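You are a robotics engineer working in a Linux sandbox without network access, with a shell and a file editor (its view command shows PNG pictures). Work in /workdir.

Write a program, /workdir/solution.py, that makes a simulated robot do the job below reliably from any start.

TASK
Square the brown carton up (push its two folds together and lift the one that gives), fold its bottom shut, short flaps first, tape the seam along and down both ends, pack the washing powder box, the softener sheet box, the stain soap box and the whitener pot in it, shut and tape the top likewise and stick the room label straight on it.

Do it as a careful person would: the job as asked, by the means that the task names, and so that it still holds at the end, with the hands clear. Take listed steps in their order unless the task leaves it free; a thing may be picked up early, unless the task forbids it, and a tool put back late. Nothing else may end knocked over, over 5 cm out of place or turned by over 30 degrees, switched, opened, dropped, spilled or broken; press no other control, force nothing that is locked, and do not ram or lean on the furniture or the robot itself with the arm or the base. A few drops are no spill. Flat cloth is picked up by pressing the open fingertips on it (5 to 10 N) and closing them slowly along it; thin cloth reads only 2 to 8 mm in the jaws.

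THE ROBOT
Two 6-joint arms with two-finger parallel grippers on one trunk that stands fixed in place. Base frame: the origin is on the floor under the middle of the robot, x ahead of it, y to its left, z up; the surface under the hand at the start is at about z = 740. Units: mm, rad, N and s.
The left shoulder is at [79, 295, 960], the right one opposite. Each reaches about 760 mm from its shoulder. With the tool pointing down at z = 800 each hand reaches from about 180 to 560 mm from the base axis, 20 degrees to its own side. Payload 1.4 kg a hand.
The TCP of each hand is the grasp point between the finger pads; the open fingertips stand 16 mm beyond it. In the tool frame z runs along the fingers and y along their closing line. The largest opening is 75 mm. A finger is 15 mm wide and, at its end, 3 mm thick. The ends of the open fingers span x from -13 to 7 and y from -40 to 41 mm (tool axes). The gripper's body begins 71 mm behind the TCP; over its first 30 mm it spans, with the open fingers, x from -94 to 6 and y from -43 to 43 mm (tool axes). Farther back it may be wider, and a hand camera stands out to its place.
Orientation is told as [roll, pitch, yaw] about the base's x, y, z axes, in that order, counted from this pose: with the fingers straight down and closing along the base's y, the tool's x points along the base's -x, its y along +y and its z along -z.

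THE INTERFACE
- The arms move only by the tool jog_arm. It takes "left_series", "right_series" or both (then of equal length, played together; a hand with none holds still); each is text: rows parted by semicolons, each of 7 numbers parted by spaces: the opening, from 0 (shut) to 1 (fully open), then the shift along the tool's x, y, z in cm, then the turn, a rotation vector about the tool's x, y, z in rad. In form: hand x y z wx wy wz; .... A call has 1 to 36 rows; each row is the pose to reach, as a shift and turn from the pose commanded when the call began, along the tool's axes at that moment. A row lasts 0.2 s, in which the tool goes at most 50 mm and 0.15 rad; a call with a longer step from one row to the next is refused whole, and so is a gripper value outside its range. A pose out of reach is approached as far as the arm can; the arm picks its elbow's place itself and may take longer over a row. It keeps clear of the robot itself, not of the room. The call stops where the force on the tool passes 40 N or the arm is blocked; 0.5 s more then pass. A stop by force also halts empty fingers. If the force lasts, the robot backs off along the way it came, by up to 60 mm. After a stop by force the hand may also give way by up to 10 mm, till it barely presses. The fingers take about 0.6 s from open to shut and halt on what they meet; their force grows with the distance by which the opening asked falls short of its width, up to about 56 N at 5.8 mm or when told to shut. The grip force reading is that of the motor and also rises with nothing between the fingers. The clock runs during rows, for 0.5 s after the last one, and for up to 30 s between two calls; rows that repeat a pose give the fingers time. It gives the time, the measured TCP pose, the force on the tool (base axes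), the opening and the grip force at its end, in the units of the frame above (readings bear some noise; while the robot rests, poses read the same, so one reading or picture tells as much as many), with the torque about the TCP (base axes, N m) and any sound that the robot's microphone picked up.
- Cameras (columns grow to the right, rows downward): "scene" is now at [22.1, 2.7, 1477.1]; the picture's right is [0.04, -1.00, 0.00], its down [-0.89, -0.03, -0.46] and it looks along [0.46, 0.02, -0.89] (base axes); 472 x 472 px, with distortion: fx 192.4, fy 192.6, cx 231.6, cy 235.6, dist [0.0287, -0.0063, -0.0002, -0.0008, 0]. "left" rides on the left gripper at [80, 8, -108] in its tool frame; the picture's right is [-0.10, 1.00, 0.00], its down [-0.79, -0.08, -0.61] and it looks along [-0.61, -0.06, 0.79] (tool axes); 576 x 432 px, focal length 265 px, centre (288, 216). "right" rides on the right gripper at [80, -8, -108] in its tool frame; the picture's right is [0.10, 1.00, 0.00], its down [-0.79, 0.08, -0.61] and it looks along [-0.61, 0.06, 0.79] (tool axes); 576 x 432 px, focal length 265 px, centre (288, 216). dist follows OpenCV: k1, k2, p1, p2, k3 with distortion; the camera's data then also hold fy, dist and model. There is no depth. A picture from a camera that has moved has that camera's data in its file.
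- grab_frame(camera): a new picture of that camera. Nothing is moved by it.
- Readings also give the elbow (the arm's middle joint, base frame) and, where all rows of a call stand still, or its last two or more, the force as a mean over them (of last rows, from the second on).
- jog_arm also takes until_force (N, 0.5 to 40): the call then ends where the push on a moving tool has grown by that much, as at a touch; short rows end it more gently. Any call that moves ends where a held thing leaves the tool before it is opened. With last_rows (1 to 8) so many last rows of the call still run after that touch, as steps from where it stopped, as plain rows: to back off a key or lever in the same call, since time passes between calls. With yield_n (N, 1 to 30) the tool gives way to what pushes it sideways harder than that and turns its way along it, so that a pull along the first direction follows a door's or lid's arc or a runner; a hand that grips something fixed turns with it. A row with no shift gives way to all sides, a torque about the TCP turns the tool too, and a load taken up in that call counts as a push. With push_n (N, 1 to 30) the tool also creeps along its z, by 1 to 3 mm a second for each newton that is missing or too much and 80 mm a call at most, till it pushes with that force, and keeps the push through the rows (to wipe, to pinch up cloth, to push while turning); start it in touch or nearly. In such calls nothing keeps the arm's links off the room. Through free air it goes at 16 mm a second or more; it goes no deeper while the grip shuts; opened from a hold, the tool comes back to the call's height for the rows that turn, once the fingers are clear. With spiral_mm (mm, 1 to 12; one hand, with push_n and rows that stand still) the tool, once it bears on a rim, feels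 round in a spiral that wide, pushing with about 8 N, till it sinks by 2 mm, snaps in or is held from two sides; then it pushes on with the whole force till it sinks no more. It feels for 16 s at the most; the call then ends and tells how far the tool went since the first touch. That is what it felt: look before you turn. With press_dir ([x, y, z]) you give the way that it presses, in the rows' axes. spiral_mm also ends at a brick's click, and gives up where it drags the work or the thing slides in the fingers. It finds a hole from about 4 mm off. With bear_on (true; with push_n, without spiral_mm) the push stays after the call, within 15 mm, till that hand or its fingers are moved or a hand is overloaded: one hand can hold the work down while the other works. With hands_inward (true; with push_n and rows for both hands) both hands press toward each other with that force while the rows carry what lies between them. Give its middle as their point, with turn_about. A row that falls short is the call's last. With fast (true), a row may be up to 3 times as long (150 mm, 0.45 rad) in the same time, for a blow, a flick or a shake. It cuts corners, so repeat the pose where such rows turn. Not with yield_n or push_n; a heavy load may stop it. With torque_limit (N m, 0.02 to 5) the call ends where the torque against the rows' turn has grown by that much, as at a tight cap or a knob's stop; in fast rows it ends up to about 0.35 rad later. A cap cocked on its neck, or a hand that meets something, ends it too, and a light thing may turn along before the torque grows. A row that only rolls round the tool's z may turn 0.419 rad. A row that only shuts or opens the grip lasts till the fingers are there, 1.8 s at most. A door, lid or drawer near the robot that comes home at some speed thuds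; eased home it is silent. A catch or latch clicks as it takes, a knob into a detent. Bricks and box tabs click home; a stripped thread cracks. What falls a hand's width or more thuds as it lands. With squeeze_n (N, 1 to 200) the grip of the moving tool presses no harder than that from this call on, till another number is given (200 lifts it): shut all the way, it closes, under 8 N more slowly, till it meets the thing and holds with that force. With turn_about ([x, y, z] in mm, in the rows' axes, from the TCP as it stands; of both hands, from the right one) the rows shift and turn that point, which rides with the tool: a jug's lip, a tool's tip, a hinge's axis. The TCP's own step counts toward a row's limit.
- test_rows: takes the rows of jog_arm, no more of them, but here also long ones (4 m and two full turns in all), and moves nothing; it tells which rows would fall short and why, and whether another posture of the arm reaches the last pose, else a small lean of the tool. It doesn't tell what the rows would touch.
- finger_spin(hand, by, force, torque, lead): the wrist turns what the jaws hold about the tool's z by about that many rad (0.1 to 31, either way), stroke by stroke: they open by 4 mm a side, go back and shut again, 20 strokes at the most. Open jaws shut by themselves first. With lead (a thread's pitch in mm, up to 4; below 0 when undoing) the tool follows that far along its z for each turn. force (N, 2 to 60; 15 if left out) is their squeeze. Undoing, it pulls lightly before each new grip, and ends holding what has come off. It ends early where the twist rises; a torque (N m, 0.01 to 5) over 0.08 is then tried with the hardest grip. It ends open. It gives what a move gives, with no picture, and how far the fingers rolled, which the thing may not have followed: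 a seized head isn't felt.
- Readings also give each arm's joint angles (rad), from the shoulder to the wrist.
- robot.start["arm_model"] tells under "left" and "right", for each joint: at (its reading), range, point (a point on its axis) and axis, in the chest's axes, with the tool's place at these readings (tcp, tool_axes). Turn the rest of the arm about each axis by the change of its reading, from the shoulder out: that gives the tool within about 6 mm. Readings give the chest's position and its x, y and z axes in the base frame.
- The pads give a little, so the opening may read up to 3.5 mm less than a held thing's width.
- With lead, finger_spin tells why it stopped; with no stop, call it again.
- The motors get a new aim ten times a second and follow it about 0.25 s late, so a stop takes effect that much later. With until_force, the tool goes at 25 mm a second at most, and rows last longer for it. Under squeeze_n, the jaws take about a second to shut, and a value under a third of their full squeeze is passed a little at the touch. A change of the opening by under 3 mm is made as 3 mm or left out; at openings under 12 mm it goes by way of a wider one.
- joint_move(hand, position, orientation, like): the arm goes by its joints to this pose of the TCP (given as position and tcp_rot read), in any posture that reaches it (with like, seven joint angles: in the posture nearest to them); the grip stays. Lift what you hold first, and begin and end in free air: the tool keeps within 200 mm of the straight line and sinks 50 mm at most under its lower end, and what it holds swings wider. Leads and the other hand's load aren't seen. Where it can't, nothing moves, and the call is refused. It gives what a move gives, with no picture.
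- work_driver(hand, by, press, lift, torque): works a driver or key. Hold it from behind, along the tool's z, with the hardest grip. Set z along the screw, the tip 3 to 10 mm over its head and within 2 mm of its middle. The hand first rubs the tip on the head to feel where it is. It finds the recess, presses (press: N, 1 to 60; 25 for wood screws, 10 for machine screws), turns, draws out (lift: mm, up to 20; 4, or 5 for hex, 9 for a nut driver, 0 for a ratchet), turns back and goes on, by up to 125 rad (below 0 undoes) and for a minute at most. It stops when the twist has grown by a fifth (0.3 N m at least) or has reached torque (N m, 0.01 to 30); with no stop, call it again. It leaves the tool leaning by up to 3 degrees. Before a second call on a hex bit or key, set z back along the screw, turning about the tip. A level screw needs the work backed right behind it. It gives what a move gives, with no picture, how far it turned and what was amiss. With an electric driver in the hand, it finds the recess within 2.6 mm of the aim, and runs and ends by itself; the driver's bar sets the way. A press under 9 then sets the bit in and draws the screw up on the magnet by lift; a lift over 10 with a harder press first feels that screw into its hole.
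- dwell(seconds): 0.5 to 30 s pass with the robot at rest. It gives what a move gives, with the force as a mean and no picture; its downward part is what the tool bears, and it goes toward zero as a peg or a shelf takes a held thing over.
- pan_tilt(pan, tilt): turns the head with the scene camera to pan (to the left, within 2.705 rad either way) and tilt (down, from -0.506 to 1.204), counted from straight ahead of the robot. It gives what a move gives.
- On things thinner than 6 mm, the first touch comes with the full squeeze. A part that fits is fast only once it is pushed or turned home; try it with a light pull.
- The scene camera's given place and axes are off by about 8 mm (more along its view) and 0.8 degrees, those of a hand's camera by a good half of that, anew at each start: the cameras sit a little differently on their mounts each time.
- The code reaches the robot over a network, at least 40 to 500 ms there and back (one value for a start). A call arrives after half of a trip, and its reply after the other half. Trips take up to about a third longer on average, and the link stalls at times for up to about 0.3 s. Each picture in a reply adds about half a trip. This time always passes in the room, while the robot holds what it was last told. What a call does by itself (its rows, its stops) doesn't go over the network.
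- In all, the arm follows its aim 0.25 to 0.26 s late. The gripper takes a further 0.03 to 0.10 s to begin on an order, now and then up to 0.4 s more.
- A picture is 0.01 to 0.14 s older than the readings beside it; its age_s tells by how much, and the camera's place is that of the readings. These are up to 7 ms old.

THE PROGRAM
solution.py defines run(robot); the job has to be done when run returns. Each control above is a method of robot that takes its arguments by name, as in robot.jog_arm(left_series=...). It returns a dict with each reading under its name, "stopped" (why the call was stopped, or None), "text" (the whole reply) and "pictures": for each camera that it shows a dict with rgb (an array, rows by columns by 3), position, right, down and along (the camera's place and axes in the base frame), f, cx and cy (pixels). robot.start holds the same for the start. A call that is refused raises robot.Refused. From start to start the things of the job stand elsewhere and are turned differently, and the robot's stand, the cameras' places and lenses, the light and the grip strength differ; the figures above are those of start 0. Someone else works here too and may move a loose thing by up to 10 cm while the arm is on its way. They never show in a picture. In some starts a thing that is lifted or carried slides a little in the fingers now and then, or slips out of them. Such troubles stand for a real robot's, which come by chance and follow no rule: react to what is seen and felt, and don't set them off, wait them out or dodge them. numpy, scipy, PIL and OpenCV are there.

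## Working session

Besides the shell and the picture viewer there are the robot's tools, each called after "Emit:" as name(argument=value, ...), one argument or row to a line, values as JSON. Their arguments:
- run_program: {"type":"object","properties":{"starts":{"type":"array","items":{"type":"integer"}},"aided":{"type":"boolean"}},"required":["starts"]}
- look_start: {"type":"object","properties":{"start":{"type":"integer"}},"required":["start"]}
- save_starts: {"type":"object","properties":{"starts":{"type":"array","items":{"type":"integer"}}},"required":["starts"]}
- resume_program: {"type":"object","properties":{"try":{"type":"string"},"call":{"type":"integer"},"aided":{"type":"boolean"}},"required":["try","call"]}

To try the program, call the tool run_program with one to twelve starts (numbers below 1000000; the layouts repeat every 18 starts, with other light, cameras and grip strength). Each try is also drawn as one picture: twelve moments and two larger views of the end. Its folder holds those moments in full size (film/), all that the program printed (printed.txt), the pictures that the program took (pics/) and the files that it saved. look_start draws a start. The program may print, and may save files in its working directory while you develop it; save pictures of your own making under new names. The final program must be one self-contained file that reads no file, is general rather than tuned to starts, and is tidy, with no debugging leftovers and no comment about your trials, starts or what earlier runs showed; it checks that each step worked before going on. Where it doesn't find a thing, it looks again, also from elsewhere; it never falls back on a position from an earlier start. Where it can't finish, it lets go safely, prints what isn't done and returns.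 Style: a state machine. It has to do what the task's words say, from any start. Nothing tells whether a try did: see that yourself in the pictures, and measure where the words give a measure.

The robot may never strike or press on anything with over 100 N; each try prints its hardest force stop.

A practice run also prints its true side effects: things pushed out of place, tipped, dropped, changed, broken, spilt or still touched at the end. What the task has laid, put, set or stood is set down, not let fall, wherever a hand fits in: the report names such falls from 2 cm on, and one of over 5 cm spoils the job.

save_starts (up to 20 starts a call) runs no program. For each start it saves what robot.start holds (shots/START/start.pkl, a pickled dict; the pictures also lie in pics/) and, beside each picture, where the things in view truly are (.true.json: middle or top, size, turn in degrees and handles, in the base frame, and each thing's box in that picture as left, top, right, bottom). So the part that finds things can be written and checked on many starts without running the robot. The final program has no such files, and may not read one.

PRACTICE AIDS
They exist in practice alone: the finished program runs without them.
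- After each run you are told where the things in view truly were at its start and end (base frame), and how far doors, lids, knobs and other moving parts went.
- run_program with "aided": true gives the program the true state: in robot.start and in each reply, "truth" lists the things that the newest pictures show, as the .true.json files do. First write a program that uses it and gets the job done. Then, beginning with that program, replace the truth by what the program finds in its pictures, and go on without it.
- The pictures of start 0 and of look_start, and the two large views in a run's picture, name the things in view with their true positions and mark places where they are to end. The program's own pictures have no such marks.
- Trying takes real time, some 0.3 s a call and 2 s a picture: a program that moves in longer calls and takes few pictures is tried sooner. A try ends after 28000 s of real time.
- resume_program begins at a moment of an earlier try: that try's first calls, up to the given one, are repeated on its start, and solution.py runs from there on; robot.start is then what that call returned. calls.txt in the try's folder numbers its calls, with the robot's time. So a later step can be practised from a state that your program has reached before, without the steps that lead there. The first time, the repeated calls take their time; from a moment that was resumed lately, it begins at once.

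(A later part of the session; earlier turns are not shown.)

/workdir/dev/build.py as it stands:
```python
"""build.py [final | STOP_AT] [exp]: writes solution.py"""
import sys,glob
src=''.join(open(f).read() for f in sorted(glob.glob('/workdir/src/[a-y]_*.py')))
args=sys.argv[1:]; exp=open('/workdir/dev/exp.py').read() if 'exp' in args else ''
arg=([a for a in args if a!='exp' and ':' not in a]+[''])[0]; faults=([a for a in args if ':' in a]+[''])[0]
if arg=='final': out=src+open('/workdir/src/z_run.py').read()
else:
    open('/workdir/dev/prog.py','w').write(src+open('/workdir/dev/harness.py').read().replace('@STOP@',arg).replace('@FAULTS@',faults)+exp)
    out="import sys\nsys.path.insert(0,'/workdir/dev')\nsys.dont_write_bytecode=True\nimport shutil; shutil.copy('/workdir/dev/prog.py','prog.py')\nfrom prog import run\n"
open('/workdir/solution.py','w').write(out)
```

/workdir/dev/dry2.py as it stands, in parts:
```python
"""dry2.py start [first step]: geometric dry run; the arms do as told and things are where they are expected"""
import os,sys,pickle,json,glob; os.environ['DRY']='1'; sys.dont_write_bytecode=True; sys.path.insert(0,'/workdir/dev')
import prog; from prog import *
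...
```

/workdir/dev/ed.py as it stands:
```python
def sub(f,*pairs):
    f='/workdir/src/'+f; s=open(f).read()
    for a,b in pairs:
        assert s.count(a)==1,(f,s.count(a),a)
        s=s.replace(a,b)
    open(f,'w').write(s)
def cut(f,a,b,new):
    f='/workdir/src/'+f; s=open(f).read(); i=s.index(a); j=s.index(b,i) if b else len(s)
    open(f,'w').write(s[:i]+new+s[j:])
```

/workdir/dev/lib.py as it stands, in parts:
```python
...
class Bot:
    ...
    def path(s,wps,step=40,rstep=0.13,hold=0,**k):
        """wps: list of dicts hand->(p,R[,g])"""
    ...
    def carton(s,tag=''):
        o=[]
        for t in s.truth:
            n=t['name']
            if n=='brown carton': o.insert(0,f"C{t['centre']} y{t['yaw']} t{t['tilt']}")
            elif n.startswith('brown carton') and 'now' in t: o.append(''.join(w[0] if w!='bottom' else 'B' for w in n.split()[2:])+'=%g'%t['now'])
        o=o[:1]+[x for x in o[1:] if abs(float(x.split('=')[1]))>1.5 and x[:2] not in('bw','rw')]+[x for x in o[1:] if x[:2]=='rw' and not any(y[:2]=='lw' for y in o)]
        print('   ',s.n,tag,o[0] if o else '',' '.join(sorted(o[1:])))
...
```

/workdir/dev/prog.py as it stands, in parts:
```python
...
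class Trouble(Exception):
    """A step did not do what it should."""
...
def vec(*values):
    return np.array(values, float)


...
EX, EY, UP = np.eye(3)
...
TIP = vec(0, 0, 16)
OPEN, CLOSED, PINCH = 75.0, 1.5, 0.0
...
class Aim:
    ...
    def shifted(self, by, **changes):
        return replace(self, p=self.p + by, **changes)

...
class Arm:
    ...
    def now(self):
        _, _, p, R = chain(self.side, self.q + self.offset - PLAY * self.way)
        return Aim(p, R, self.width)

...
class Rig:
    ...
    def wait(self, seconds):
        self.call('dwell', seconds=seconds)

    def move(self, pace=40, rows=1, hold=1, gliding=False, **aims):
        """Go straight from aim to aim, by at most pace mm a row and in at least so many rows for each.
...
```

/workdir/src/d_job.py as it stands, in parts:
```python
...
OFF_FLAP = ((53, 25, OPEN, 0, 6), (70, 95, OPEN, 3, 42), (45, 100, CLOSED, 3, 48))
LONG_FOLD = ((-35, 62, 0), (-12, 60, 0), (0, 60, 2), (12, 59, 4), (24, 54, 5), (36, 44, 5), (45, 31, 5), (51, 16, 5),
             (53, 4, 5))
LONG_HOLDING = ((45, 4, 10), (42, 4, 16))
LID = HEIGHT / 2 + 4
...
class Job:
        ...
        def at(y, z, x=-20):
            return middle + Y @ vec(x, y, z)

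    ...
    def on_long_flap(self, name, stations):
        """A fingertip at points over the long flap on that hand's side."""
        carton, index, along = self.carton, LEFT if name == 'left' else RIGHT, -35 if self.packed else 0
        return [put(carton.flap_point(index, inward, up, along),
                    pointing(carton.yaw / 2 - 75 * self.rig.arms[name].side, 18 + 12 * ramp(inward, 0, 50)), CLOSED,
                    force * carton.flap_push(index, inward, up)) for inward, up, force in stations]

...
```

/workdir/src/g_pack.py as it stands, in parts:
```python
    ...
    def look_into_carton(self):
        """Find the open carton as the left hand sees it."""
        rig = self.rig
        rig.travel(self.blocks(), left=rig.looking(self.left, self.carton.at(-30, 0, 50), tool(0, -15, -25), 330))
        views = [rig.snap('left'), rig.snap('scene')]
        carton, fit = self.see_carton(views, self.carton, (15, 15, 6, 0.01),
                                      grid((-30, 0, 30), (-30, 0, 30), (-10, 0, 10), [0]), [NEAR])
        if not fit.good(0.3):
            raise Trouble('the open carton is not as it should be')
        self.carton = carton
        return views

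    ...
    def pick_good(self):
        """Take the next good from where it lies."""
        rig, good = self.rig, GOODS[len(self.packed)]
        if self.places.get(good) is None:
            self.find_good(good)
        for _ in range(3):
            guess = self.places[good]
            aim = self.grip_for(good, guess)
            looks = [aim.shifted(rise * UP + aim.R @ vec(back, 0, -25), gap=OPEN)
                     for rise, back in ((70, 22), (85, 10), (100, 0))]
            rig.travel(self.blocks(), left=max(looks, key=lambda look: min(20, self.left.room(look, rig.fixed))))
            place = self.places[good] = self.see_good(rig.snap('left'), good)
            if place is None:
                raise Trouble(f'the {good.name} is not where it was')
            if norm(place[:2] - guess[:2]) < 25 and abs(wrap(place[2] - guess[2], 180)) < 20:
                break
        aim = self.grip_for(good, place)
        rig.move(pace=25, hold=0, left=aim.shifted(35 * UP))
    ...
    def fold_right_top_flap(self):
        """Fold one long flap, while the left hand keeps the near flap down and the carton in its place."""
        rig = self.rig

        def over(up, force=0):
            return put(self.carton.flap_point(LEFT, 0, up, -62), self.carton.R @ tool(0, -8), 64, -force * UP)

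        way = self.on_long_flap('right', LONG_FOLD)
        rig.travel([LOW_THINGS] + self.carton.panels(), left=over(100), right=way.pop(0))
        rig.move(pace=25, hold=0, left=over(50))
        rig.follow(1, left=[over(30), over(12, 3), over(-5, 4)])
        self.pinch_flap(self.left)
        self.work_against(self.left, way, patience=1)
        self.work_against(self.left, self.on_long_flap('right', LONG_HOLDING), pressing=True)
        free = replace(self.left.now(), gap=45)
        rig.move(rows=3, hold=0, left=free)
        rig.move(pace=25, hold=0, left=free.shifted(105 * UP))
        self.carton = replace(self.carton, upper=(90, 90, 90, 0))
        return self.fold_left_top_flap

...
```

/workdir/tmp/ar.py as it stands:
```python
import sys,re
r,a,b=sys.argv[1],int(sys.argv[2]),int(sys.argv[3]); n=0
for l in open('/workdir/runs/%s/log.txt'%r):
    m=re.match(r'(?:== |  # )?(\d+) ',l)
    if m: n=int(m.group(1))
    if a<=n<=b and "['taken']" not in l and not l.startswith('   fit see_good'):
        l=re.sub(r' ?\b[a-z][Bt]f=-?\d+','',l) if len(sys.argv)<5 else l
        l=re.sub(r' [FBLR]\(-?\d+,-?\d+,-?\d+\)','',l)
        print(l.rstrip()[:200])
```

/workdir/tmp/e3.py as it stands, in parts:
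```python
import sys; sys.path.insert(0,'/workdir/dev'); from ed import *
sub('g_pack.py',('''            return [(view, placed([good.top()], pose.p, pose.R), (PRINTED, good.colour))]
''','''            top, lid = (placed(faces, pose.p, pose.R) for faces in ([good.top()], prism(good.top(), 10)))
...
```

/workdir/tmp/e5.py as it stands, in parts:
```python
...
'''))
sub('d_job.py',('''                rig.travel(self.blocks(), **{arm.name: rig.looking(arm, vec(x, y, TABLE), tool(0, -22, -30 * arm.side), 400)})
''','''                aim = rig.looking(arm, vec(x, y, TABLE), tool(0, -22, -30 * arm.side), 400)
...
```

```bash
cd /workdir; cat runs/140_start60/marks.txt | tr ' ' '\n' | tail -32 | tr '\n' ' '; echo; python tmp/ar.py 140_start60 550 600 x | cut -c1-230
```

```text
hold_far_flap@503 fold_short_top_flaps@512 fold_right_top_flap@557 fold_left_top_flap@575 take_gun@592 tape_far_end@603 back_off@653 lay_gun_down@656 after_taping@661 take_gun@661 tape_far_end@673 tape_seam@700 back_off@722 lay_gun_down@727 after_taping@733 take_gun@733 tape_far_end@743 tape_seam@769 back_off@790 back_off@790 back_off@790 back_off@790 back_off@790 back_off@790 back_off@790 give_up@790 give_up@793 give_up@793 give_up@793 give_up@793 give_up@793 give_up@793
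550 work_agai:1490 l[330,54,803] e[-1,-1,-5] r1 w53 F6 r[497,-80,810] e[-13,10,3] r3 w24 F13 mid(405,-27,790) y-20 t90 lBf=89 ltf=115 lw=89 rBf=89 rtf=149
551 leave_sho:1517 dwell  mid(405,-27,790) y-20 t90 lBf=89 ltf=115 lw=89 rBf=89 rtf=149
552 leave_sho:1518 l[336,51,815] e[3,-3,-1] r1 w75 F4 r[500,-81,817] e[-3,1,1] r1 w74 F4 mid(405,-27,790) y-20 t90 lBf=89 ltf=95 lw=89 rBf=89 rtf=125
553 leave_sho:1520 l[358,16,938] e[-1,-1,-2] r0 w2 F5 r[473,-42,932] e[-2,1,-8] r1 w2 F7 mid(405,-28,790) y-20 t90 lBf=89 ltf=69 lw=89 rBf=89 rtf=89
554 stand_bac:1248 joint_move
555 stand_bac:1248 joint_move
   fit see_carto:1358 [-12.5  -5.1  -4.    0. ] 56 / 64 mid(405,-28,790) y-20 t90 fBf=90 ltf=69 lw=89 rtf=89
   seen [404.2 -18.2 792. ] yaw -19.8 corner 90.0 [58,90,0,0] wash[408,9,763]y159t0 soft[386,-56,760]y161t0 stai[376,-51,786]y-110t0 whit[407,8,799]y159t0
== 557 fold_right_top_flap clock 1100
558 fold_righ:2168 l[370,73,942] e[-1,1,2] r0 w64 F10 r[334,-109,902] e[0,-1,0] r1 w2 F6 mid(405,-28,790) y-20 t90 bBf=90 lBf=89 ltf=69 lw=89 rtf=89
559 fold_righ:2169 l[365,76,891] e[-6,4,1] r1 w64 F3 mid(405,-28,790) y-20 t90 bBf=90 fBf=90 lBf=89 ltf=69 lw=89 rtf=89
560 fold_righ:2170 l[369,72,873] e[-1,1,3] r0 w64 F3 mid(405,-28,790) y-20 t90 bBf=90 fBf=90 lBf=89 ltf=69 lw=89 rtf=89
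561 fold_righ:2170 l[369,73,847] e[-3,1,-3] r1 w64 F4 mid(405,-28,790) y-20 t90 bBf=90 fBf=90 lBf=89 ltf=76 lw=89 rtf=88
562 fold_righ:2170 l[370,73,833] e[-3,2,-3] r1 w64 F6 mid(405,-28,790) y-20 t90 bBf=90 fBf=90 lBf=89 ltf=92 lw=89 rtf=88
563 pinch_fla:1384 l[371,73,834] e[-2,2,-2] r1 w3 F8 mid(404,-30,790) y-20 t90 bBf=90 fBf=90 lBf=89 ltf=87 lw=89 rtf=88
564 work_agai:1490 l[370,73,834] e[0,0,0] r1 w3 F10 r[337,-87,895] e[-5,0,-5] r1 w2 F5 mid(404,-30,790) y-20 t90 bBf=90 fBf=90 lBf=89 ltf=87 lw=89 rtf=88
565 work_agai:1490 l[370,72,834] e[-1,0,0] r1 w3 F6 r[346,-77,898] e[-4,-2,-5] r1 w2 F9 mid(404,-30,791) y-20 t90 bBf=90 btf=7 fBf=90 lBf=89 ltf=87 lw=89 rtf=88
566 work_agai:1490 l[370,71,834] e[-1,-1,0] r1 w3 F10 r[353,-63,905] e[0,0,1] r1 w2 F11 mid(404,-29,791) y-20 t90 bBf=90 btf=18 fBf=90 lBf=89 ltf=87 lw=89 rtf=88
567 work_agai:1490 l[370,71,834] e[-1,-1,0] r1 w3 F5 r[356,-54,896] e[1,-1,1] r1 w2 F12 mid(404,-29,791) y-20 t90 bBf=90 btf=28 fBf=90 lBf=89 ltf=87 lw=89 rtf=88
568 work_agai:1490 l[370,72,834] e[-1,-1,0] r1 w3 F4 r[360,-42,886] e[2,0,2] r1 w2 F9 mid(404,-29,790) y-20 t90 bBf=90 btf=43 fBf=90 lBf=89 ltf=87 lw=89 rtf=88
569 work_agai:1490 l[369,71,834] e[-1,-1,0] r1 w3 F1 r[363,-33,873] e[4,0,4] r1 w2 F9 mid(404,-29,790) y-20 t90 bBf=90 btf=59 fBf=90 lBf=89 ltf=87 lw=89 rtf=88
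570 work_agai:1490 l[370,73,834] e[-1,0,0] r1 w3 F2 r[365,-27,859] e[6,1,6] r2 w2 F8 mid(404,-29,790) y-20 t90 bBf=90 btf=74 fBf=90 lBf=89 ltf=88 lw=89 rtf=88
571 work_agai:1490 l[370,73,834] e[0,0,0] r1 w3 F3 r[363,-25,844] e[4,1,5] r1 w2 F8 mid(404,-29,790) y-20 t90 bBf=90 btf=90 fBf=90 lBf=89 ltf=90 lw=89 rtf=90
572 work_agai:1490 l[370,73,834] e[0,0,0] r1 w3 F11 r[356,-29,841] e[-1,4,2] r1 w2 F12 mid(404,-29,790) y-20 t90 bBf=90 btf=90 fBf=90 lBf=89 ltf=90 lw=89 rtf=90
573 work_agai:1490 l[370,72,834] e[0,-1,0] r1 w3 F9 r[356,-34,838] e[-3,4,-1] r1 w2 F18 mid(404,-29,790) y-20 t90 bBf=90 btf=90 fBf=90 lBf=89 ltf=90 lw=89 rtf=90
574 fold_righ:2175 l[372,84,835] e[2,12,1] r3 w45 F5 mid(402,-36,790) y-19 t90 bBf=90 btf=90 fBf=90 lBf=89 ltf=91 lw=89 rBf=89 rtf=91
575 fold_righ:2176 l[378,77,934] e[8,5,-4] r2 w45 F3 mid(402,-36,790) y-19 t90 bBf=90 btf=90 fBf=90 lBf=89 ltf=90 lw=89 rBf=89 rtf=90
== 575 fold_left_top_flap clock 1126
576 fold_left:2194 l[405,95,897] e[-2,0,-5] r1 w1 F7 mid(402,-36,790) y-19 t90 bBf=90 btf=90 fBf=90 lBf=89 ltf=90 lw=89 rBf=89 rtf=90
577 work_agai:1490 r[355,-34,837] e[-1,1,0] r1 w2 F17 l[395,74,895] e[-4,0,-5] r1 w1 F7 mid(402,-36,790) y-19 t90 bBf=90 btf=90 fBf=90 lBf=89 ltf=90 lw=89 rBf=89 rtf=90
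578 work_agai:1490 r[359,-30,840] e[2,5,2] r1 w2 F15 l[391,61,900] e[-5,-2,-3] r2 w1 F8 mid(402,-36,790) y-19 t90 bBf=90 btf=90 fBf=90 lBf=89 ltf=90 lw=89 rBf=89 rtf=90
579 work_agai:1490 r[359,-29,840] e[2,6,2] r1 w2 F15 l[391,54,898] e[-6,-3,-4] r2 w0 F5 mid(402,-36,790) y-19 t90 bBf=90 btf=90 fBf=90 ftf=6 lBf=89 ltf=90 lw=89 rBf=89 rtf=90
580 work_agai:1490 r[357,-30,840] e[1,5,2] r1 w2 F10 l[390,49,892] e[-5,1,-6] r2 w0 F7 mid(402,-36,790) y-19 t90 bBf=90 btf=90 fBf=90 ftf=10 lBf=89 ltf=90 lw=89 rBf=89 rtf=90
581 work_agai:1490 r[355,-30,839] e[-2,5,2] r1 w2 F10 l[392,45,881] e[2,11,-8] r3 w0 F10 mid(401,-36,790) y-19 t90 bBf=90 btf=90 fBf=90 ftf=17 lBf=89 ltf=90 lw=89 rBf=89 rtf=90
582 work_agai:1490 r[355,-30,839] e[-2,5,1] r1 w2 F9 l[382,35,877] e[0,8,-13] r3 w0 F10 mid(395,-50,790) y-18 t90 bBf=90 btf=90 fBf=90 ftf=14 lBf=89 ltf=90 lw=89 rBf=89 rtf=90
583 work_agai:1490 r[351,-34,837] e[-5,1,-1] r1 w2 F13 l[382,32,866] e[3,16,-15] r5 w0 F10 mid(394,-55,790) y-18 t90 bBf=90 btf=90 fBf=90 ftf=14 lBf=89 ltf=90 lw=89 rBf=89 rtf=90
584 work_agai:1490 r[351,-34,837] e[-5,1,-1] r1 w2 F13 l[381,33,860] e[7,25,-24] r7 w0 F13 mid(393,-55,790) y-18 t90 bBf=90 btf=90 fBf=90 ftf=14 lBf=89 ltf=90 lw=89 rBf=89 rtf=90
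585 work_agai:1490 r[353,-38,838] e[-4,-3,0] r1 w2 F15 l[382,28,858] e[14,33,-18] r8 w0 F17 mid(393,-60,790) y-19 t90 bBf=90 btf=90 fBf=90 ftf=16 lBf=89 ltf=90 lw=89 rBf=89 rtf=90
586 work_agai:1490 r[353,-38,838] e[-4,-3,0] r1 w2 F15 l[380,22,855] e[16,38,-19] r9 w0 F20 mid(393,-60,790) y-19 t90 bBf=90 btf=90 fBf=90 ftf=30 lBf=89 ltf=90 lw=89 rBf=89 rtf=90
587 work_agai:1490 r[354,-41,836] e[-2,-6,-1] r1 w2 F17 l[383,13,855] e[23,33,-8] r9 w0 F23 mid(394,-69,790) y-20 t90 bBf=90 btf=90 fBf=90 ftf=31 lBf=89 ltf=90 lw=89 rBf=89 rtf=90
588 work_agai:1490 r[355,-42,836] e[-2,-7,-1] r1 w2 F16 l[383,11,854] e[28,35,-3] r9 w0 F26 mid(394,-71,790) y-21 t90 bBf=90 btf=90 fBf=90 ftf=32 lBf=89 ltf=90 lw=89 rBf=89 rtf=90
589 leave_lon:1576 dwell  mid(394,-71,790) y-21 t90 bBf=90 btf=90 fBf=90 ftf=32 lBf=89 ltf=90 lw=89 rBf=89 rtf=90
590 leave_lon:1577 l[406,76,927] e[5,2,-3] r2 w1 F4 r[342,-102,934] e[4,-1,4] r2 w2 F4 mid(385,-82,790) y-21 t90 bBf=90 btf=52 fBf=90 ftf=15 lBf=89 ltf=87 lw=89 rtf=88
   fit see_carto:1358 [-16.1 -48.    0.1   0. ] 59 / 79 mid(385,-82,790) y-21 t90 bBf=90 btf=52 ftf=15 ltf=87 lw=89 rBf=89 rtf=88
   seen [385.5 -73.6 792. ] yaw -19.7 corner 90.0 [90,90,52,52] wash[389,-43,763]y158t0 soft[366,-107,760]y160t0 stai[356,-102,786]y-111t0 whit[389,-44,799]y158t0
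   fit see_carto:1358 [-15.6 -48.    0.1   0. ] 56 / 73 mid(385,-82,790) y-21 t90 bBf=90 btf=52 ftf=15 ltf=87 lw=89 rBf=89 rtf=88
   seen [386.1 -73.6 792. ] yaw -19.7 corner 90.0 [90,90,52,52] wash[389,-43,763]y158t0 soft[366,-107,760]y160t0 stai[356,-102,786]y-111t0 whit[389,-44,799]y158t0
== 592 take_gun clock 1158
   fit see_gun:1587 [ 393.9 -430.3   52.5] 85 / 122 mid(385,-82,790) y-21 t90 btf=52 fBf=90 ftf=15 lBf=89 ltf=87 lw=89 rtf=88
   fit see_carto:1358 [ 0.5 -0.3  0.1  0. ] 63 / 73 mid(385,-82,790) y-21 t90 btf=52 fBf=90 ftf=15 lBf=89 ltf=87 lw=89 rtf=88
   seen [386.6 -73.9 792. ] yaw -19.6 corner 90.0 [90,90,52,52] wash[389,-43,763]y158t0 soft[366,-107,760]y160t0 stai[356,-102,786]y-111t0 whit[389,-44,799]y158t0
596 grip_gun:1610 r[381,-475,822] e[0,0,1] r0 w75 F3 mid(385,-82,790) y-21 t90 btf=52 fBf=90 ftf=15 lBf=89 ltf=87 lw=89
   fit see_gun:1587 [ 395.1 -434.7   52.9] 198 / 308 mid(385,-82,790) y-21 t90 btf=52 fBf=90 ftf=15 lBf=89 ltf=87 lw=89
598 grip_gun:1615 r[381,-476,773] e[-2,3,2] r1 w60 F3 mid(385,-82,790) y-21 t90 bBf=90 btf=52 fBf=90 ftf=15 ltf=87 lw=89
599 grip_gun:1616 r[380,-478,747] e[-2,2,1] r0 w60 F3 mid(385,-82,790) y-21 t90 bBf=90 fBf=90 ftf=15 lBf=89 ltf=87 lw=89
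600 grip_gun:1616 r[383,-480,745] e[-1,1,0] r0 w60 F7 mid(385,-82,790) y-21 t90 bBf=90 fBf=90 ftf=15 lBf=89 ltf=87 lw=89
```

```bash
cd /workdir; for r in runs/133_* runs/140_*; do [ -f $r/log.txt ] && awk -v r=${r:5} '/^== /{st=$3} (st=="fold_long_flaps"||st=="fold_left_top_flap") && /leave_lon.* dwell/ {print r, st, prev} {prev=$0}' $r/log.txt | sed 's/mid.*t90//' | cut -c1-190; done; grep -n "def look_at_carton" -A14 src/*.py
```

```text
133_start36 fold_long_flaps 206 fold_long:1551 l[383,-33,917] e[3,-3,3] r2 w2 F8 r[386,-67,917] e[4,2,3] r1 w2 F7 mid(374,-52,864) bBf=90 fBf=90 lBf=93 lw=87 rBf=92
133_start36 fold_left_top_flap 540 work_agai:1471 r[348,-16,836] e[1,-2,-2] r1 w1 F17 l[366,31,843] e[0,-3,2] r1 w2 F9  bBf=90 btf=90 fBf=90 ftf=90 lBf=89 ltf=90 lw=87 rtf=92
133_start37 fold_long_flaps 207 fold_long:1551 l[400,-24,916] e[4,-3,5] r2 w1 F9 r[393,-58,916] e[1,2,5] r2 w1 F8  bBf=90 fBf=90 lBf=90 lw=89 rBf=90
133_start37 fold_left_top_flap 504 work_agai:1471 r[345,-22,838] e[-6,0,0] r1 w1 F17 l[360,20,842] e[0,-3,2] r1 w1 F8  bBf=90 btf=90 fBf=90 ftf=90 lBf=89 ltf=90 lw=89 rtf=90
133_start38 fold_long_flaps 208 fold_long:1551 l[395,-25,917] e[1,-4,5] r2 w2 F8 r[402,-62,918] e[8,2,8] r3 w0 F9  bBf=90 fBf=90 lBf=91 lw=87 rBf=90
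133_start38 fold_left_top_flap 523 work_agai:1471 r[338,-20,835] e[0,-5,-5] r1 w2 F17 l[361,30,842] e[0,-1,-2] r0 w2 F8  bBf=90 btf=90 fBf=90 ftf=90 lBf=89 ltf=90 lw=87 rtf=91
133_start39 fold_long_flaps 377 fold_long:1551 l[389,-22,916] e[5,-3,3] r2 w2 F9 r[396,-59,917] e[5,3,6] r2 w2 F8  bBf=90 fBf=90 lBf=96 lw=87 rBf=91
133_start39 fold_left_top_flap 687 work_agai:1471 r[341,-13,837] e[-2,1,-1] r1 w1 F18 l[362,38,843] e[-1,0,-1] r1 w1 F1  bBf=90 btf=90 fBf=90 ftf=90 lBf=89 ltf=90 lw=87 rtf=90
133_start41 fold_long_flaps 198 fold_long:1551 l[390,-18,917] e[1,-5,3] r2 w1 F8 r[392,-56,916] e[3,3,4] r2 w1 F9  bBf=90 fBf=90 lBf=93 lw=88 rBf=90
133_start41 fold_left_top_flap 542 work_agai:1471 r[353,-24,837] e[-4,1,-1] r1 w1 F18 l[367,20,842] e[-4,-3,-2] r1 w1 F8  bBf=90 btf=90 fBf=90 ftf=90 lBf=89 ltf=90 lw=88 rtf=90
133_start43 fold_long_flaps 213 fold_long:1551 l[397,-23,917] e[5,-1,3] r2 w2 F9 r[397,-61,917] e[5,1,6] r2 w2 F9  bBf=90 fBf=90 lBf=90 lw=89 rBf=90
133_start43 fold_left_top_flap 536 work_agai:1471 r[331,-51,837] e[-3,1,-1] r1 w2 F16 l[349,-5,847] e[7,-5,9] r2 w2 F10  bBf=90 btf=90 fBf=90 ftf=86 lBf=89 ltf=90 lw=89 rtf=91
133_start45 fold_long_flaps 218 fold_long:1551 l[403,-20,918] e[7,-4,8] r3 w1 F8 r[397,-58,916] e[4,2,2] r1 w2 F9  bBf=90 fBf=90 lBf=90 lw=87 rBf=94
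133_start45 fold_left_top_flap 549 work_agai:1471 r[343,-18,836] e[-2,-1,-2] r1 w1 F17 l[361,29,843] e[0,-1,1] r1 w1 F9  bBf=90 btf=90 fBf=90 ftf=90 lBf=89 ltf=90 lw=87 rtf=93
133_start47 fold_long_flaps 204 fold_long:1551 l[391,-20,918] e[1,-5,3] r1 w2 F8 r[391,-55,917] e[4,1,4] r1 w2 F8  bBf=90 fBf=90 lBf=93 lw=88 rBf=91
133_start47 fold_left_top_flap 510 work_agai:1471 r[345,-34,838] e[-5,0,-1] r1 w1 F15 l[360,12,844] e[-1,-4,3] r1 w1 F8  bBf=90 btf=90 fBf=90 ftf=90 lBf=89 ltf=90 lw=88 rtf=91
133_start48 fold_long_flaps 207 fold_long:1551 l[399,-17,918] e[7,-2,3] r2 w1 F8 r[399,-54,918] e[6,1,4] r2 w1 F9  bBf=90 fBf=90 lBf=91 lw=90 rBf=92
133_start48 fold_left_top_flap 532 work_agai:1471 r[341,-46,839] e[-4,0,-1] r1 w1 F13 l[359,3,843] e[3,0,0] r1 w1 F8  bBf=90 btf=90 fBf=90 ftf=90 lBf=89 ltf=90 lw=89 rBf=89 rtf=92
133_start49 fold_long_flaps 195 fold_long:1551 l[396,-22,915] e[2,-3,4] r2 w1 F8 r[392,-59,917] e[4,3,6] r2 w2 F10  bBf=90 fBf=90 lBf=90 lw=88 rBf=90
133_start49 fold_left_top_flap 525 work_agai:1471 r[344,-32,838] e[-4,0,0] r1 w1 F15 l[358,15,843] e[0,0,0] r0 w1 F7  bBf=90 btf=90 fBf=90 ftf=90 lBf=89 ltf=90 lw=88 rtf=91
133_start51 fold_long_flaps 197 fold_long:1551 l[391,-20,918] e[9,-2,7] r3 w1 F9 r[387,-59,917] e[5,3,6] r2 w2 F10  bBf=90 fBf=90 lBf=90 lw=87 rBf=92
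133_start51 fold_left_top_flap 505 work_agai:1471 r[344,-11,838] e[-2,0,-1] r0 w1 F17 l[372,37,842] e[1,-1,2] r1 w2 F8  bBf=90 btf=90 fBf=90 ftf=90 lBf=89 ltf=90 lw=87 rtf=90
133_start52 fold_long_flaps 202 fold_long:1551 l[393,-14,916] e[6,-3,6] r2 w2 F9 r[392,-52,917] e[3,5,8] r3 w2 F9  bBf=90 fBf=90 lBf=94 lw=88 rBf=92
133_start52 fold_left_top_flap 510 work_agai:1471 r[334,-47,838] e[-5,1,-1] r1 w2 F12 l[348,-1,842] e[2,-4,1] r1 w1 F9  bBf=90 btf=90 fBf=90 ftf=90 lBf=89 ltf=90 lw=87 rBf=89 rtf=91
140_start54 fold_long_flaps 215 fold_long:1571 l[384,-26,917] e[0,-2,3] r1 w2 F9 r[385,-61,918] e[4,2,4] r2 w1 F8  bBf=90 fBf=90 lBf=95 lw=87 rBf=93
140_start54 fold_left_top_flap 535 work_agai:1490 r[355,-10,836] e[-2,1,-2] r1 w1 F17 l[372,35,843] e[-1,-3,1] r1 w2 F8  bBf=90 btf=90 fBf=90 ftf=90 lBf=89 ltf=90 lw=87 rtf=90
140_start57 fold_long_flaps 202 fold_long:1571 l[397,-15,915] e[5,-1,3] r2 w1 F8 r[391,-51,918] e[3,6,7] r2 w2 F8  bBf=90 fBf=90 lBf=93 lw=88 rBf=93
140_start60 fold_long_flaps 217 fold_long:1571 l[404,-28,918] e[4,-5,8] r3 w1 F8 r[395,-65,917] e[7,2,4] r2 w2 F8  bBf=90 fBf=90 lBf=90 lw=90 rBf=92
140_start60 fold_left_top_flap 588 work_agai:1490 r[355,-42,836] e[-2,-7,-1] r1 w2 F16 l[383,11,854] e[28,35,-3] r9 w0 F26  bBf=90 btf=90 fBf=90 ftf=32 lBf=89 ltf=90 lw=89 rBf=89 rtf=90
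140_start64 fold_long_flaps 213 fold_long:1571 l[390,-24,915] e[2,-4,2] r2 w1 F8 r[388,-57,919] e[5,5,7] r3 w2 F9  bBf=90 fBf=90 lBf=93 lw=89 rBf=92
140_start68 fold_long_flaps 208 fold_long:1571 l[392,-22,915] e[6,-1,2] r2 w1 F8 r[389,-57,917] e[2,3,3] r1 w1 F8 mid(396,-36,864) bBf=90 fBf=90 lBf=92 lw=88 rBf=91
140_start68 fold_left_top_flap 515 work_agai:1490 r[345,-18,840] e[-3,1,0] r1 w0 F16 l[364,30,842] e[-1,1,-2] r1 w2 F8  bBf=90 btf=90 fBf=90 ftf=90 lBf=89 ltf=90 lw=87 rtf=90
src/f_turn.py:4:    def look_at_carton(self, skew=0.01):
src/f_turn.py-5-        """Find the carton from above, near to where it was or else farther off, and give the picture."""
src/f_turn.py-6-        view = self.rig.snap('scene')
src/f_turn.py-7-        for reach in (1, 4):
src/f_turn.py-8-            steps = np.arange(-reach, reach + 1)
src/f_turn.py-9-            carton, fit = self.see_carton([view], self.carton, (20, 20, 10, 0.01 if self.packed else skew),
src/f_turn.py-10-                                          grid(30 * steps, 30 * steps, 12 * steps, [0]))
src/f_turn.py-11-            if fit.good(0.35) and norm(carton.centre - self.carton.centre) < 45 * reach:
src/f_turn.py-12-                self.carton = carton
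src/f_turn.py-13-                return view
src/f_turn.py-14-        raise Trouble('the carton is not as it should be')
src/f_turn.py-15-
src/f_turn.py-16-    def clamp(self, place, yaw, out=0, force=0):
src/f_turn.py-17-        """The shut fingers of both hands on the long walls. They only hold there if they are nearly level."""
src/f_turn.py-18-        aims = {}
```

```bash
cd /workdir; cat > tmp/e.py <<'E'
import sys; sys.path.insert(0,'/workdir/dev')
from ed import *
sub('d_job.py',("""LONG_FOLD = ((-35, 62, 0), (-12, 60, 0), (0, 60, 2), (12, 59, 4), (24, 54, 5), (36, 44, 5), (45, 31, 5), (51, 16, 5),
             (53, 4, 5))""","""LONG_FOLD = ((-35, 66, 0), (-12, 65, 0), (0, 65, 2), (12, 65, 4), (24, 62, 5), (36, 54, 5), (45, 43, 5), (51, 30, 5),
             (54, 16, 5), (53, 4, 5))"""),
("""        rig = self.rig
        rig.wait(3)
        rig.move(hold=0, **{name: self.on_long_flap(""","""        rig = self.rig
        if max(arm.now().at(TIP)[2] for arm in rig.arms.values()) > self.carton.centre[2] + LID + 7:
            raise Trouble('a long flap does not go down')
        rig.wait(3)
        rig.move(hold=0, **{name: self.on_long_flap("""))
sub('g_pack.py',("""        free = replace(self.left.now(), gap=45)
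        rig.move(rows=3, hold=0, left=free)
""","""        free = self.left.now().shifted(self.carton.R @ vec(0, 8, 3), gap=26)
        rig.move(rows=3, hold=0, gliding=True, left=free)
"""),
("""            looks = [aim.shifted(rise * UP + aim.R @ vec(back, 0, -25), gap=OPEN)
""","""            aside = (0, 25, -25)[self.tries['pick_good'] % 3]
            looks = [aim.shifted(rise * UP + aim.R @ vec(back, aside, -25), gap=OPEN)
"""))
E
python tmp/e.py; python dev/build.py take_gun; python dev/dry2.py 3 | tail -30; cat runs/140_start68/marks.txt | tr ' ' '\n' | tail -8 | tr '\n' ' '; python tmp/ar.py 140_start68 628 700 x | cut -c1-200
```

```text
    take_uppe:1391 arms 46
    leave_sho:1539 arms 51
    fold_long:1590 arms 42
    fold_long:1590 arms 30
    fold_long:1590 arms 24
    fold_long:1590 arms 25
    leave_lon:1598 arms 53
get_ready@0 survey@5 calibrate@8 survey@33 place_flat@36 calibrate@44 survey@77 slide_gun_aside@80 survey@91 place_flat@94 open_carton@94 take_tube@120 stand_up@125 square_up@127 fold_short_flaps@137 fold_long_flaps@175 end@189 clock 418 real 5   TODO 5
tape_seam@550 tape_near_end@593 lay_gun_down@609 after_taping@616 return_gun@616 take_label@628 stick_label@641 press_label@663628 let_go_of:1627 r[321,-401,852] e[0,-1,-3] r0 w60 F4 y-22 t90 btf=90 fBf=90 ftf=90 lBf=89 ltf=90 lw=87
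== 628 take_label clock 1062
   fit see_carto:1358 [ 1.6  0.  -0.2  0. ] 102 / 135 y-22 t90 room l[619,-370,815] y-90 t0 [814,816]
   seen [396.3  -2.9 792. ] yaw -22.0 corner 90.0 [90,90,90,90] wash[414,38,763]y158t0 soft[387,-26,760]y159t0 stai[385,-20,786]y68t0 whit[411,39,799]y96t0
   fit see_label:2207 [ 609.4 -374.4    0. ] 11 / 12 y-22 t90 room l[619,-370,815] y-90 t0 [814,816]
632 take_labe:2222 r[534,-374,887] e[-1,0,-3] r1 w50 F5 y-22 t90 room l[619,-370,815] y-90 t0 [814,816]
   fit take_labe:2224 [ 601.  -379.     0.1    4.7] 48 / 54 y-22 t90 room l[619,-370,815] y-90 t0 [814,816]
634 take_labe:2229 r[516,-377,821] e[-5,2,-9] r2 w50 F3 y-22 t90 room l[619,-370,815] y-90 t0 [814,816]
635 take_labe:2230 r[530,-381,819] e[-1,-1,0] r0 w50 F6 y-22 t90 room l[619,-370,815] y-90 t0 [814,816]
636 take_labe:2230 r[549,-379,826] e[2,-1,7] r1 w50 F6 y-22 t90 room l[619,-370,815] y-90 t0 [814,816]
637 take_labe:2230 r[561,-380,820] e[2,-2,4] r1 w50 F7 y-22 t90 room l[619,-370,815] y-90 t0 [814,816]
638 take_labe:2231 r[563,-380,824] e[4,-2,8] r2 w0 F7 y-22 t90 room l[621,-370,823] y-90 t0 [815,830]
639 take_labe:2232 r[550,-378,903] e[-1,1,-2] r1 w0 F7 y-22 t90 room l[598,-366,878] y-90 t39 [844,911]
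641 take_labe:2237 r[475,-378,945] e[1,1,0] r0 w0 F7 y-22 t90 room l[523,-369,921] y-90 t38 [889,954]
== 641 stick_label clock 1085
643 stick_lab:2251 r[391,30,945] e[-2,-1,0] r1 w0 F13 mid(406,1,790) y-22 t90 room l[429,27,911] y-112 t43 [875,947]
644 stick_lab:2253 r[391,30,927] e[-2,-1,2] r1 w0 F3 mid(406,1,790) y-22 t90 room l[428,27,892] y-112 t44 [855,929]
645 stick_lab:2253 r[393,32,925] e[-2,1,1] r1 w0 F11 mid(406,1,790) y-22 t90 room l[431,29,891] y-112 t42 [855,927]
646 stick_lab:2254 r[395,30,913] e[-1,0,2] r0 w0 F3 mid(406,1,790) y-22 t90 room l[433,27,880] y-112 t42 [844,916]
647 stick_lab:2254 r[392,31,901] e[0,0,3] r1 w0 F4 mid(406,1,790) y-22 t90 room l[434,26,871] y-112 t36 [839,903]
648 stick_lab:2254 r[384,34,886] e[0,0,2] r1 w0 F3 mid(406,1,790) y-22 t90 room l[431,27,864] y-112 t26 [839,888]
649 stick_lab:2254 r[377,38,872] e[0,0,2] r1 w0 F3 mid(406,1,790) y-22 t90 room l[425,30,856] y-112 t16 [839,873]
650 stick_lab:2254 r[373,39,860] e[3,0,4] r1 w0 F4 mid(406,1,790) y-22 t90 room l[423,30,850] y-112 t2 [839,861]
651 stick_lab:2254 r[372,41,855] e[6,-1,13] r2 w0 F5 mid(406,1,790) y-22 t90 room l[423,30,848] y-112 t0 [839,857]
652 stick_lab:2256 l[429,15,892] e[2,-1,2] r1 w2 F7 mid(405,1,790) y-22 t90 room l[422,30,848] y-112 t0 [839,857]
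653 stick_lab:2257 l[425,16,861] e[-3,-1,1] r0 w2 F4 mid(405,1,790) y-22 t90 room l[422,30,848] y-112 t0 [839,857]
654 stick_lab:2257 l[426,18,847] e[-4,1,-2] r1 w2 F4 mid(406,1,790) y-22 t90 room l[422,30,848] y-112 t0 [839,857]
655 stick_lab:2257 l[426,19,840] e[-4,3,-2] r1 w2 F7 mid(406,1,790) y-22 t90 room l[422,30,848] y-112 t0 [839,857]
656 stick_lab:2257 l[426,19,839] e[-6,4,-1] r1 w2 F12 mid(406,1,790) y-22 t90 room l[422,30,848] y-112 t0 [839,857]
657 stick_lab:2258 r[371,39,856] e[4,-2,6] r2 w14 F3 mid(406,1,790) y-22 t90 room l[421,31,844] y-112 t0 [839,849]
658 stick_lab:2259 r[333,56,860] e[0,1,4] r1 w14 F13 mid(406,1,790) y-22 t90 room l[421,31,840] y-112 t0 [839,841]
659 stick_lab:2260 l[428,15,887] e[0,-1,-3] r0 w2 F3 mid(405,1,790) y-22 t90 room l[421,31,840] y-112 t0 [839,841]
661 stick_lab:2262 r[329,63,922] e[0,6,-8] r1 w14 F3 mid(405,1,790) y-22 t90 room l[421,31,840] y-112 t0 [839,841]
== 663 press_label clock 1142
   fit see_stuck:2277 [ 3.2  2.9 -0.9] 13 / 14 y-22 t90 room l[421,31,840] y-112 t0 [839,841]
665 press_lab:2291 l[411,25,900] e[0,-1,0] r0 w44 F10 mid(405,1,790) y-22 t90 room l[421,31,840] y-112 t0 [839,841]
666 press_lab:2293 l[405,31,859] e[-6,4,-3] r1 w44 F3 mid(405,1,790) y-22 t90 room l[421,31,840] y-112 t0 [839,841]
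667 press_lab:2294 l[405,30,837] e[-10,6,-4] r3 w44 F11 mid(405,1,790) y-22 t90 room l[421,31,840] y-112 t0 [839,841]
668 press_lab:2295 l[408,28,851] e[-3,2,-11] r1 w44 F5 mid(405,1,790) y-22 t90 room l[421,31,840] y-112 t0 [839,841]
669 press_lab:2293 l[432,17,863] e[0,-1,1] r0 w44 F11 mid(405,1,790) y-22 t90 room l[421,31,840] y-112 t0 [839,841]
670 press_lab:2294 l[422,23,837] e[-10,5,-2] r3 w44 F13 mid(405,1,790) y-22 t90 room l[421,31,840] y-112 t0 [839,841]
671 press_lab:2295 l[429,19,854] e[-3,1,-8] r1 w44 F4 mid(405,1,790) y-22 t90 room l[421,31,840] y-112 t0 [839,841]
672 press_lab:2293 l[448,10,862] e[-4,0,0] r1 w44 F12 mid(405,1,790) y-22 t90 room l[421,31,840] y-112 t0 [839,841]
673 press_lab:2294 l[444,13,836] e[-10,4,-4] r3 w44 F14 mid(405,1,790) y-22 t90 room l[421,31,840] y-112 t0 [839,841]
674 press_lab:2295 l[449,9,851] e[-3,0,-11] r1 w44 F4 mid(405,1,790) y-22 t90 room l[421,31,840] y-112 t0 [839,841]
675 press_lab:2293 l[385,38,860] e[-7,3,-2] r2 w44 F7 mid(405,1,790) y-22 t90 room l[421,31,840] y-112 t0 [839,841]
676 press_lab:2294 l[385,38,838] e[-10,5,-4] r3 w44 F11 mid(405,1,790) y-22 t90 room l[421,31,840] y-112 t0 [839,840]
677 press_lab:2295 l[388,36,854] e[-3,1,-8] r1 w44 F5 mid(405,1,790) y-22 t90 room l[421,31,840] y-112 t0 [839,840]
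678 press_lab:2293 l[369,46,857] e[-2,2,-5] r1 w44 F8 mid(405,1,790) y-22 t90 room l[421,31,840] y-112 t0 [839,840]
679 press_lab:2294 l[364,50,838] e[-8,8,-5] r3 w44 F11 mid(405,1,790) y-22 t90 room l[421,31,840] y-112 t0 [839,840]
680 press_lab:2295 l[371,46,856] e[0,2,-6] r1 w44 F4 mid(405,1,790) y-22 t90 room l[421,31,840] y-112 t0 [839,840]
681 press_lab:2296 l[376,41,913] e[5,-3,3] r1 w44 F3 mid(405,1,790) y-22 t90 room l[421,31,840] y-112 t0 [839,840]
   fit see_carto:1358 [-1.   0.7  0.7  0. ] 91 / 133 y-22 t90 room l[421,31,840] y-112 t0 [839,840]
   seen [395.2  -2.2 792. ] yaw -21.3 corner 90.0 [90,90,90,90] wash[414,38,763]y158t0 soft[386,-26,760]y159t0 stai[384,-20,786]y68t0 whit[411,39,799]y96t0
   fit see_stuck:2277 [ 4.8  2.8 -1.1] 13 / 14 y-22 t90 room l[421,31,840] y-112 t0 [839,840]
```

Emit:
resume_program(
  try="140_start60",
  call=557,
  aided=true,
)

```text
start 60: the program ran to its end; ended at 1159 s after 35 calls; force stops 0; side effects: none; picture: runs/141_start60/film.png
truly, at the start (base frame, mm): brown carton middle [427.0, 5.0, 742.0], turned -79.0 degrees; washing powder box middle [561.0, 439.0, 760.0], turned 159.0 degrees; brown carton inside top [386.0, -3.0, 818.0], turned -79.0 degrees; softener sheet box middle [530.0, 360.0, 757.0], turned 159.0 degrees; stain soap box middle [537.0, 259.0, 757.0], turned 159.0 degrees; whitener pot middle [457.0, 290.0, 764.0], turned 159.0 degrees; room label middle [658.0, -393.0, 815.0], turned -113.0 degrees; brown carton front bottom flap middle [343.0, -12.0, 742.0], turned to 0.0 degrees (shut 90.0, open 0.0); brown carton left bottom flap middle [340.0, 23.0, 748.0], turned to 0.0 degrees (shut 90.0, open 0.0); brown carton back bottom flap middle [373.0,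 -159.0, 751.0], turned to 0.0 degrees (shut 90.0, open 0.0); brown carton left wall middle [420.0, 40.0, 748.0], turned to 2.0 degrees (shut 90.0, open 0.0); brown carton back wall middle [457.0, -142.0, 751.0], turned to 178.0 degrees (shut 90.0, open 0.0); brown carton left top flap middle [501.0, 56.0, 748.0], turned to 0.0 degrees (shut 90.0, open 0.0); brown carton front top flap middle [512.0, 23.0, 742.0], turned to 0.0 degrees (shut 90.0, open 0.0); brown carton back top flap middle [542.0, -124.0, 751.0], turned to 0.0 degrees (shut 90.0, open 0.0); red tape gun middle [399.0, -333.0, 769.0], turned 8.0 degrees
truly, at the end (base frame, mm): brown carton middle [429.0, 44.0, 790.0], turned -19.0 degrees; washing powder box middle [406.0, 10.0, 763.0], turned 160.0 degrees; brown carton inside top [404.0, -28.0, 748.0], turned -19.0 degrees; softener sheet box middle [385.0, -56.0, 760.0], turned 162.0 degrees; whitener pot middle [406.0, 8.0, 799.0], turned 160.0 degrees; room label middle [658.0, -393.0, 815.0], turned -113.0 degrees; red tape gun middle [388.0, -441.0, 769.0], turned 51.0 degrees; brown carton front top flap middle [419.0, 16.0, 862.0], turned to 51.2 degrees (shut 90.0, open 0.0); brown carton back top flap middle [389.0, -72.0, 861.0], turned to 53.3 degrees (shut 90.0, open 0.0); brown carton left top flap middle [334.0, -4.0, 836.0], turned to 87.2 degrees (shut 90.0, open 0.0); goods tray middle [529.0, 357.0, 746.0], turned 159.0 degrees; brown carton back wall middle [379.0, -101.0, 790.0], turned to 90.3 degrees (shut 90.0, open 0.0); brown carton left wall middle [298.0, 8.0, 790.0], turned to 89.7 degrees (shut 90.0, open 0.0); brown carton front bottom flap middle [416.0, 8.0, 742.0], turned to 90.0 degrees (shut 90.0, open 0.0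); brown carton right top flap middle [473.0, -52.0, 835.0], turned to 88.9 degrees (shut 90.0, open 0.0); brown carton left bottom flap middle [334.0, -4.0, 745.0], turned to 89.7 degrees (shut 90.0, open 0.0)
truly, parts that move: brown carton front bottom flap turns from 90 (shut) to 0 (open) degrees: 0 at the start, -13.4 to 90.5 on the way, 90 at the end; brown carton left bottom flap turns from 90 (shut) to 0 (open) degrees: 0 at the start, -19 to 145.2 on the way, 89.7 at the end; brown carton back bottom flap turns from 90 (shut) to 0 (open) degrees: 0 at the start, -2.2 to 90.5 on the way, 90 at the end; brown carton left wall turns from 90 (shut) to 0 (open) degrees: 2 at the start, 2 to 135 on the way, 89.7 at the end; brown carton back wall turns from 90 (shut) to 0 (open) degrees: 178 at the start, 45 to 178 on the way, 90.3 at the end; brown carton left top flap turns from 90 (shut) to 0 (open) degrees: 0 at the start, -100.2 to 116.2 on the way, 87.2 at the end; brown carton front top flap turns from 90 (shut) to 0 (open) degrees: 0 at the start, -2.1 to 90.3 on the way, 51.2 at the end; brown carton back top flap turns from 90 (shut) to 0 (open) degrees: 0 at the start, 0 to 90.3 on the way, 53.3 at the end
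resume 140_start60/ck_557_fold_right_top_flap.sig 0.005
fold_right_top_flap@557 fold_left_top_flap@577 end@592 clock 1159 real 84 mid(404,-28,790) y-19 t90 btf=53 fBf=90 ftf=51 ltf=87 lw=89 rtf=88 TODO 2
```

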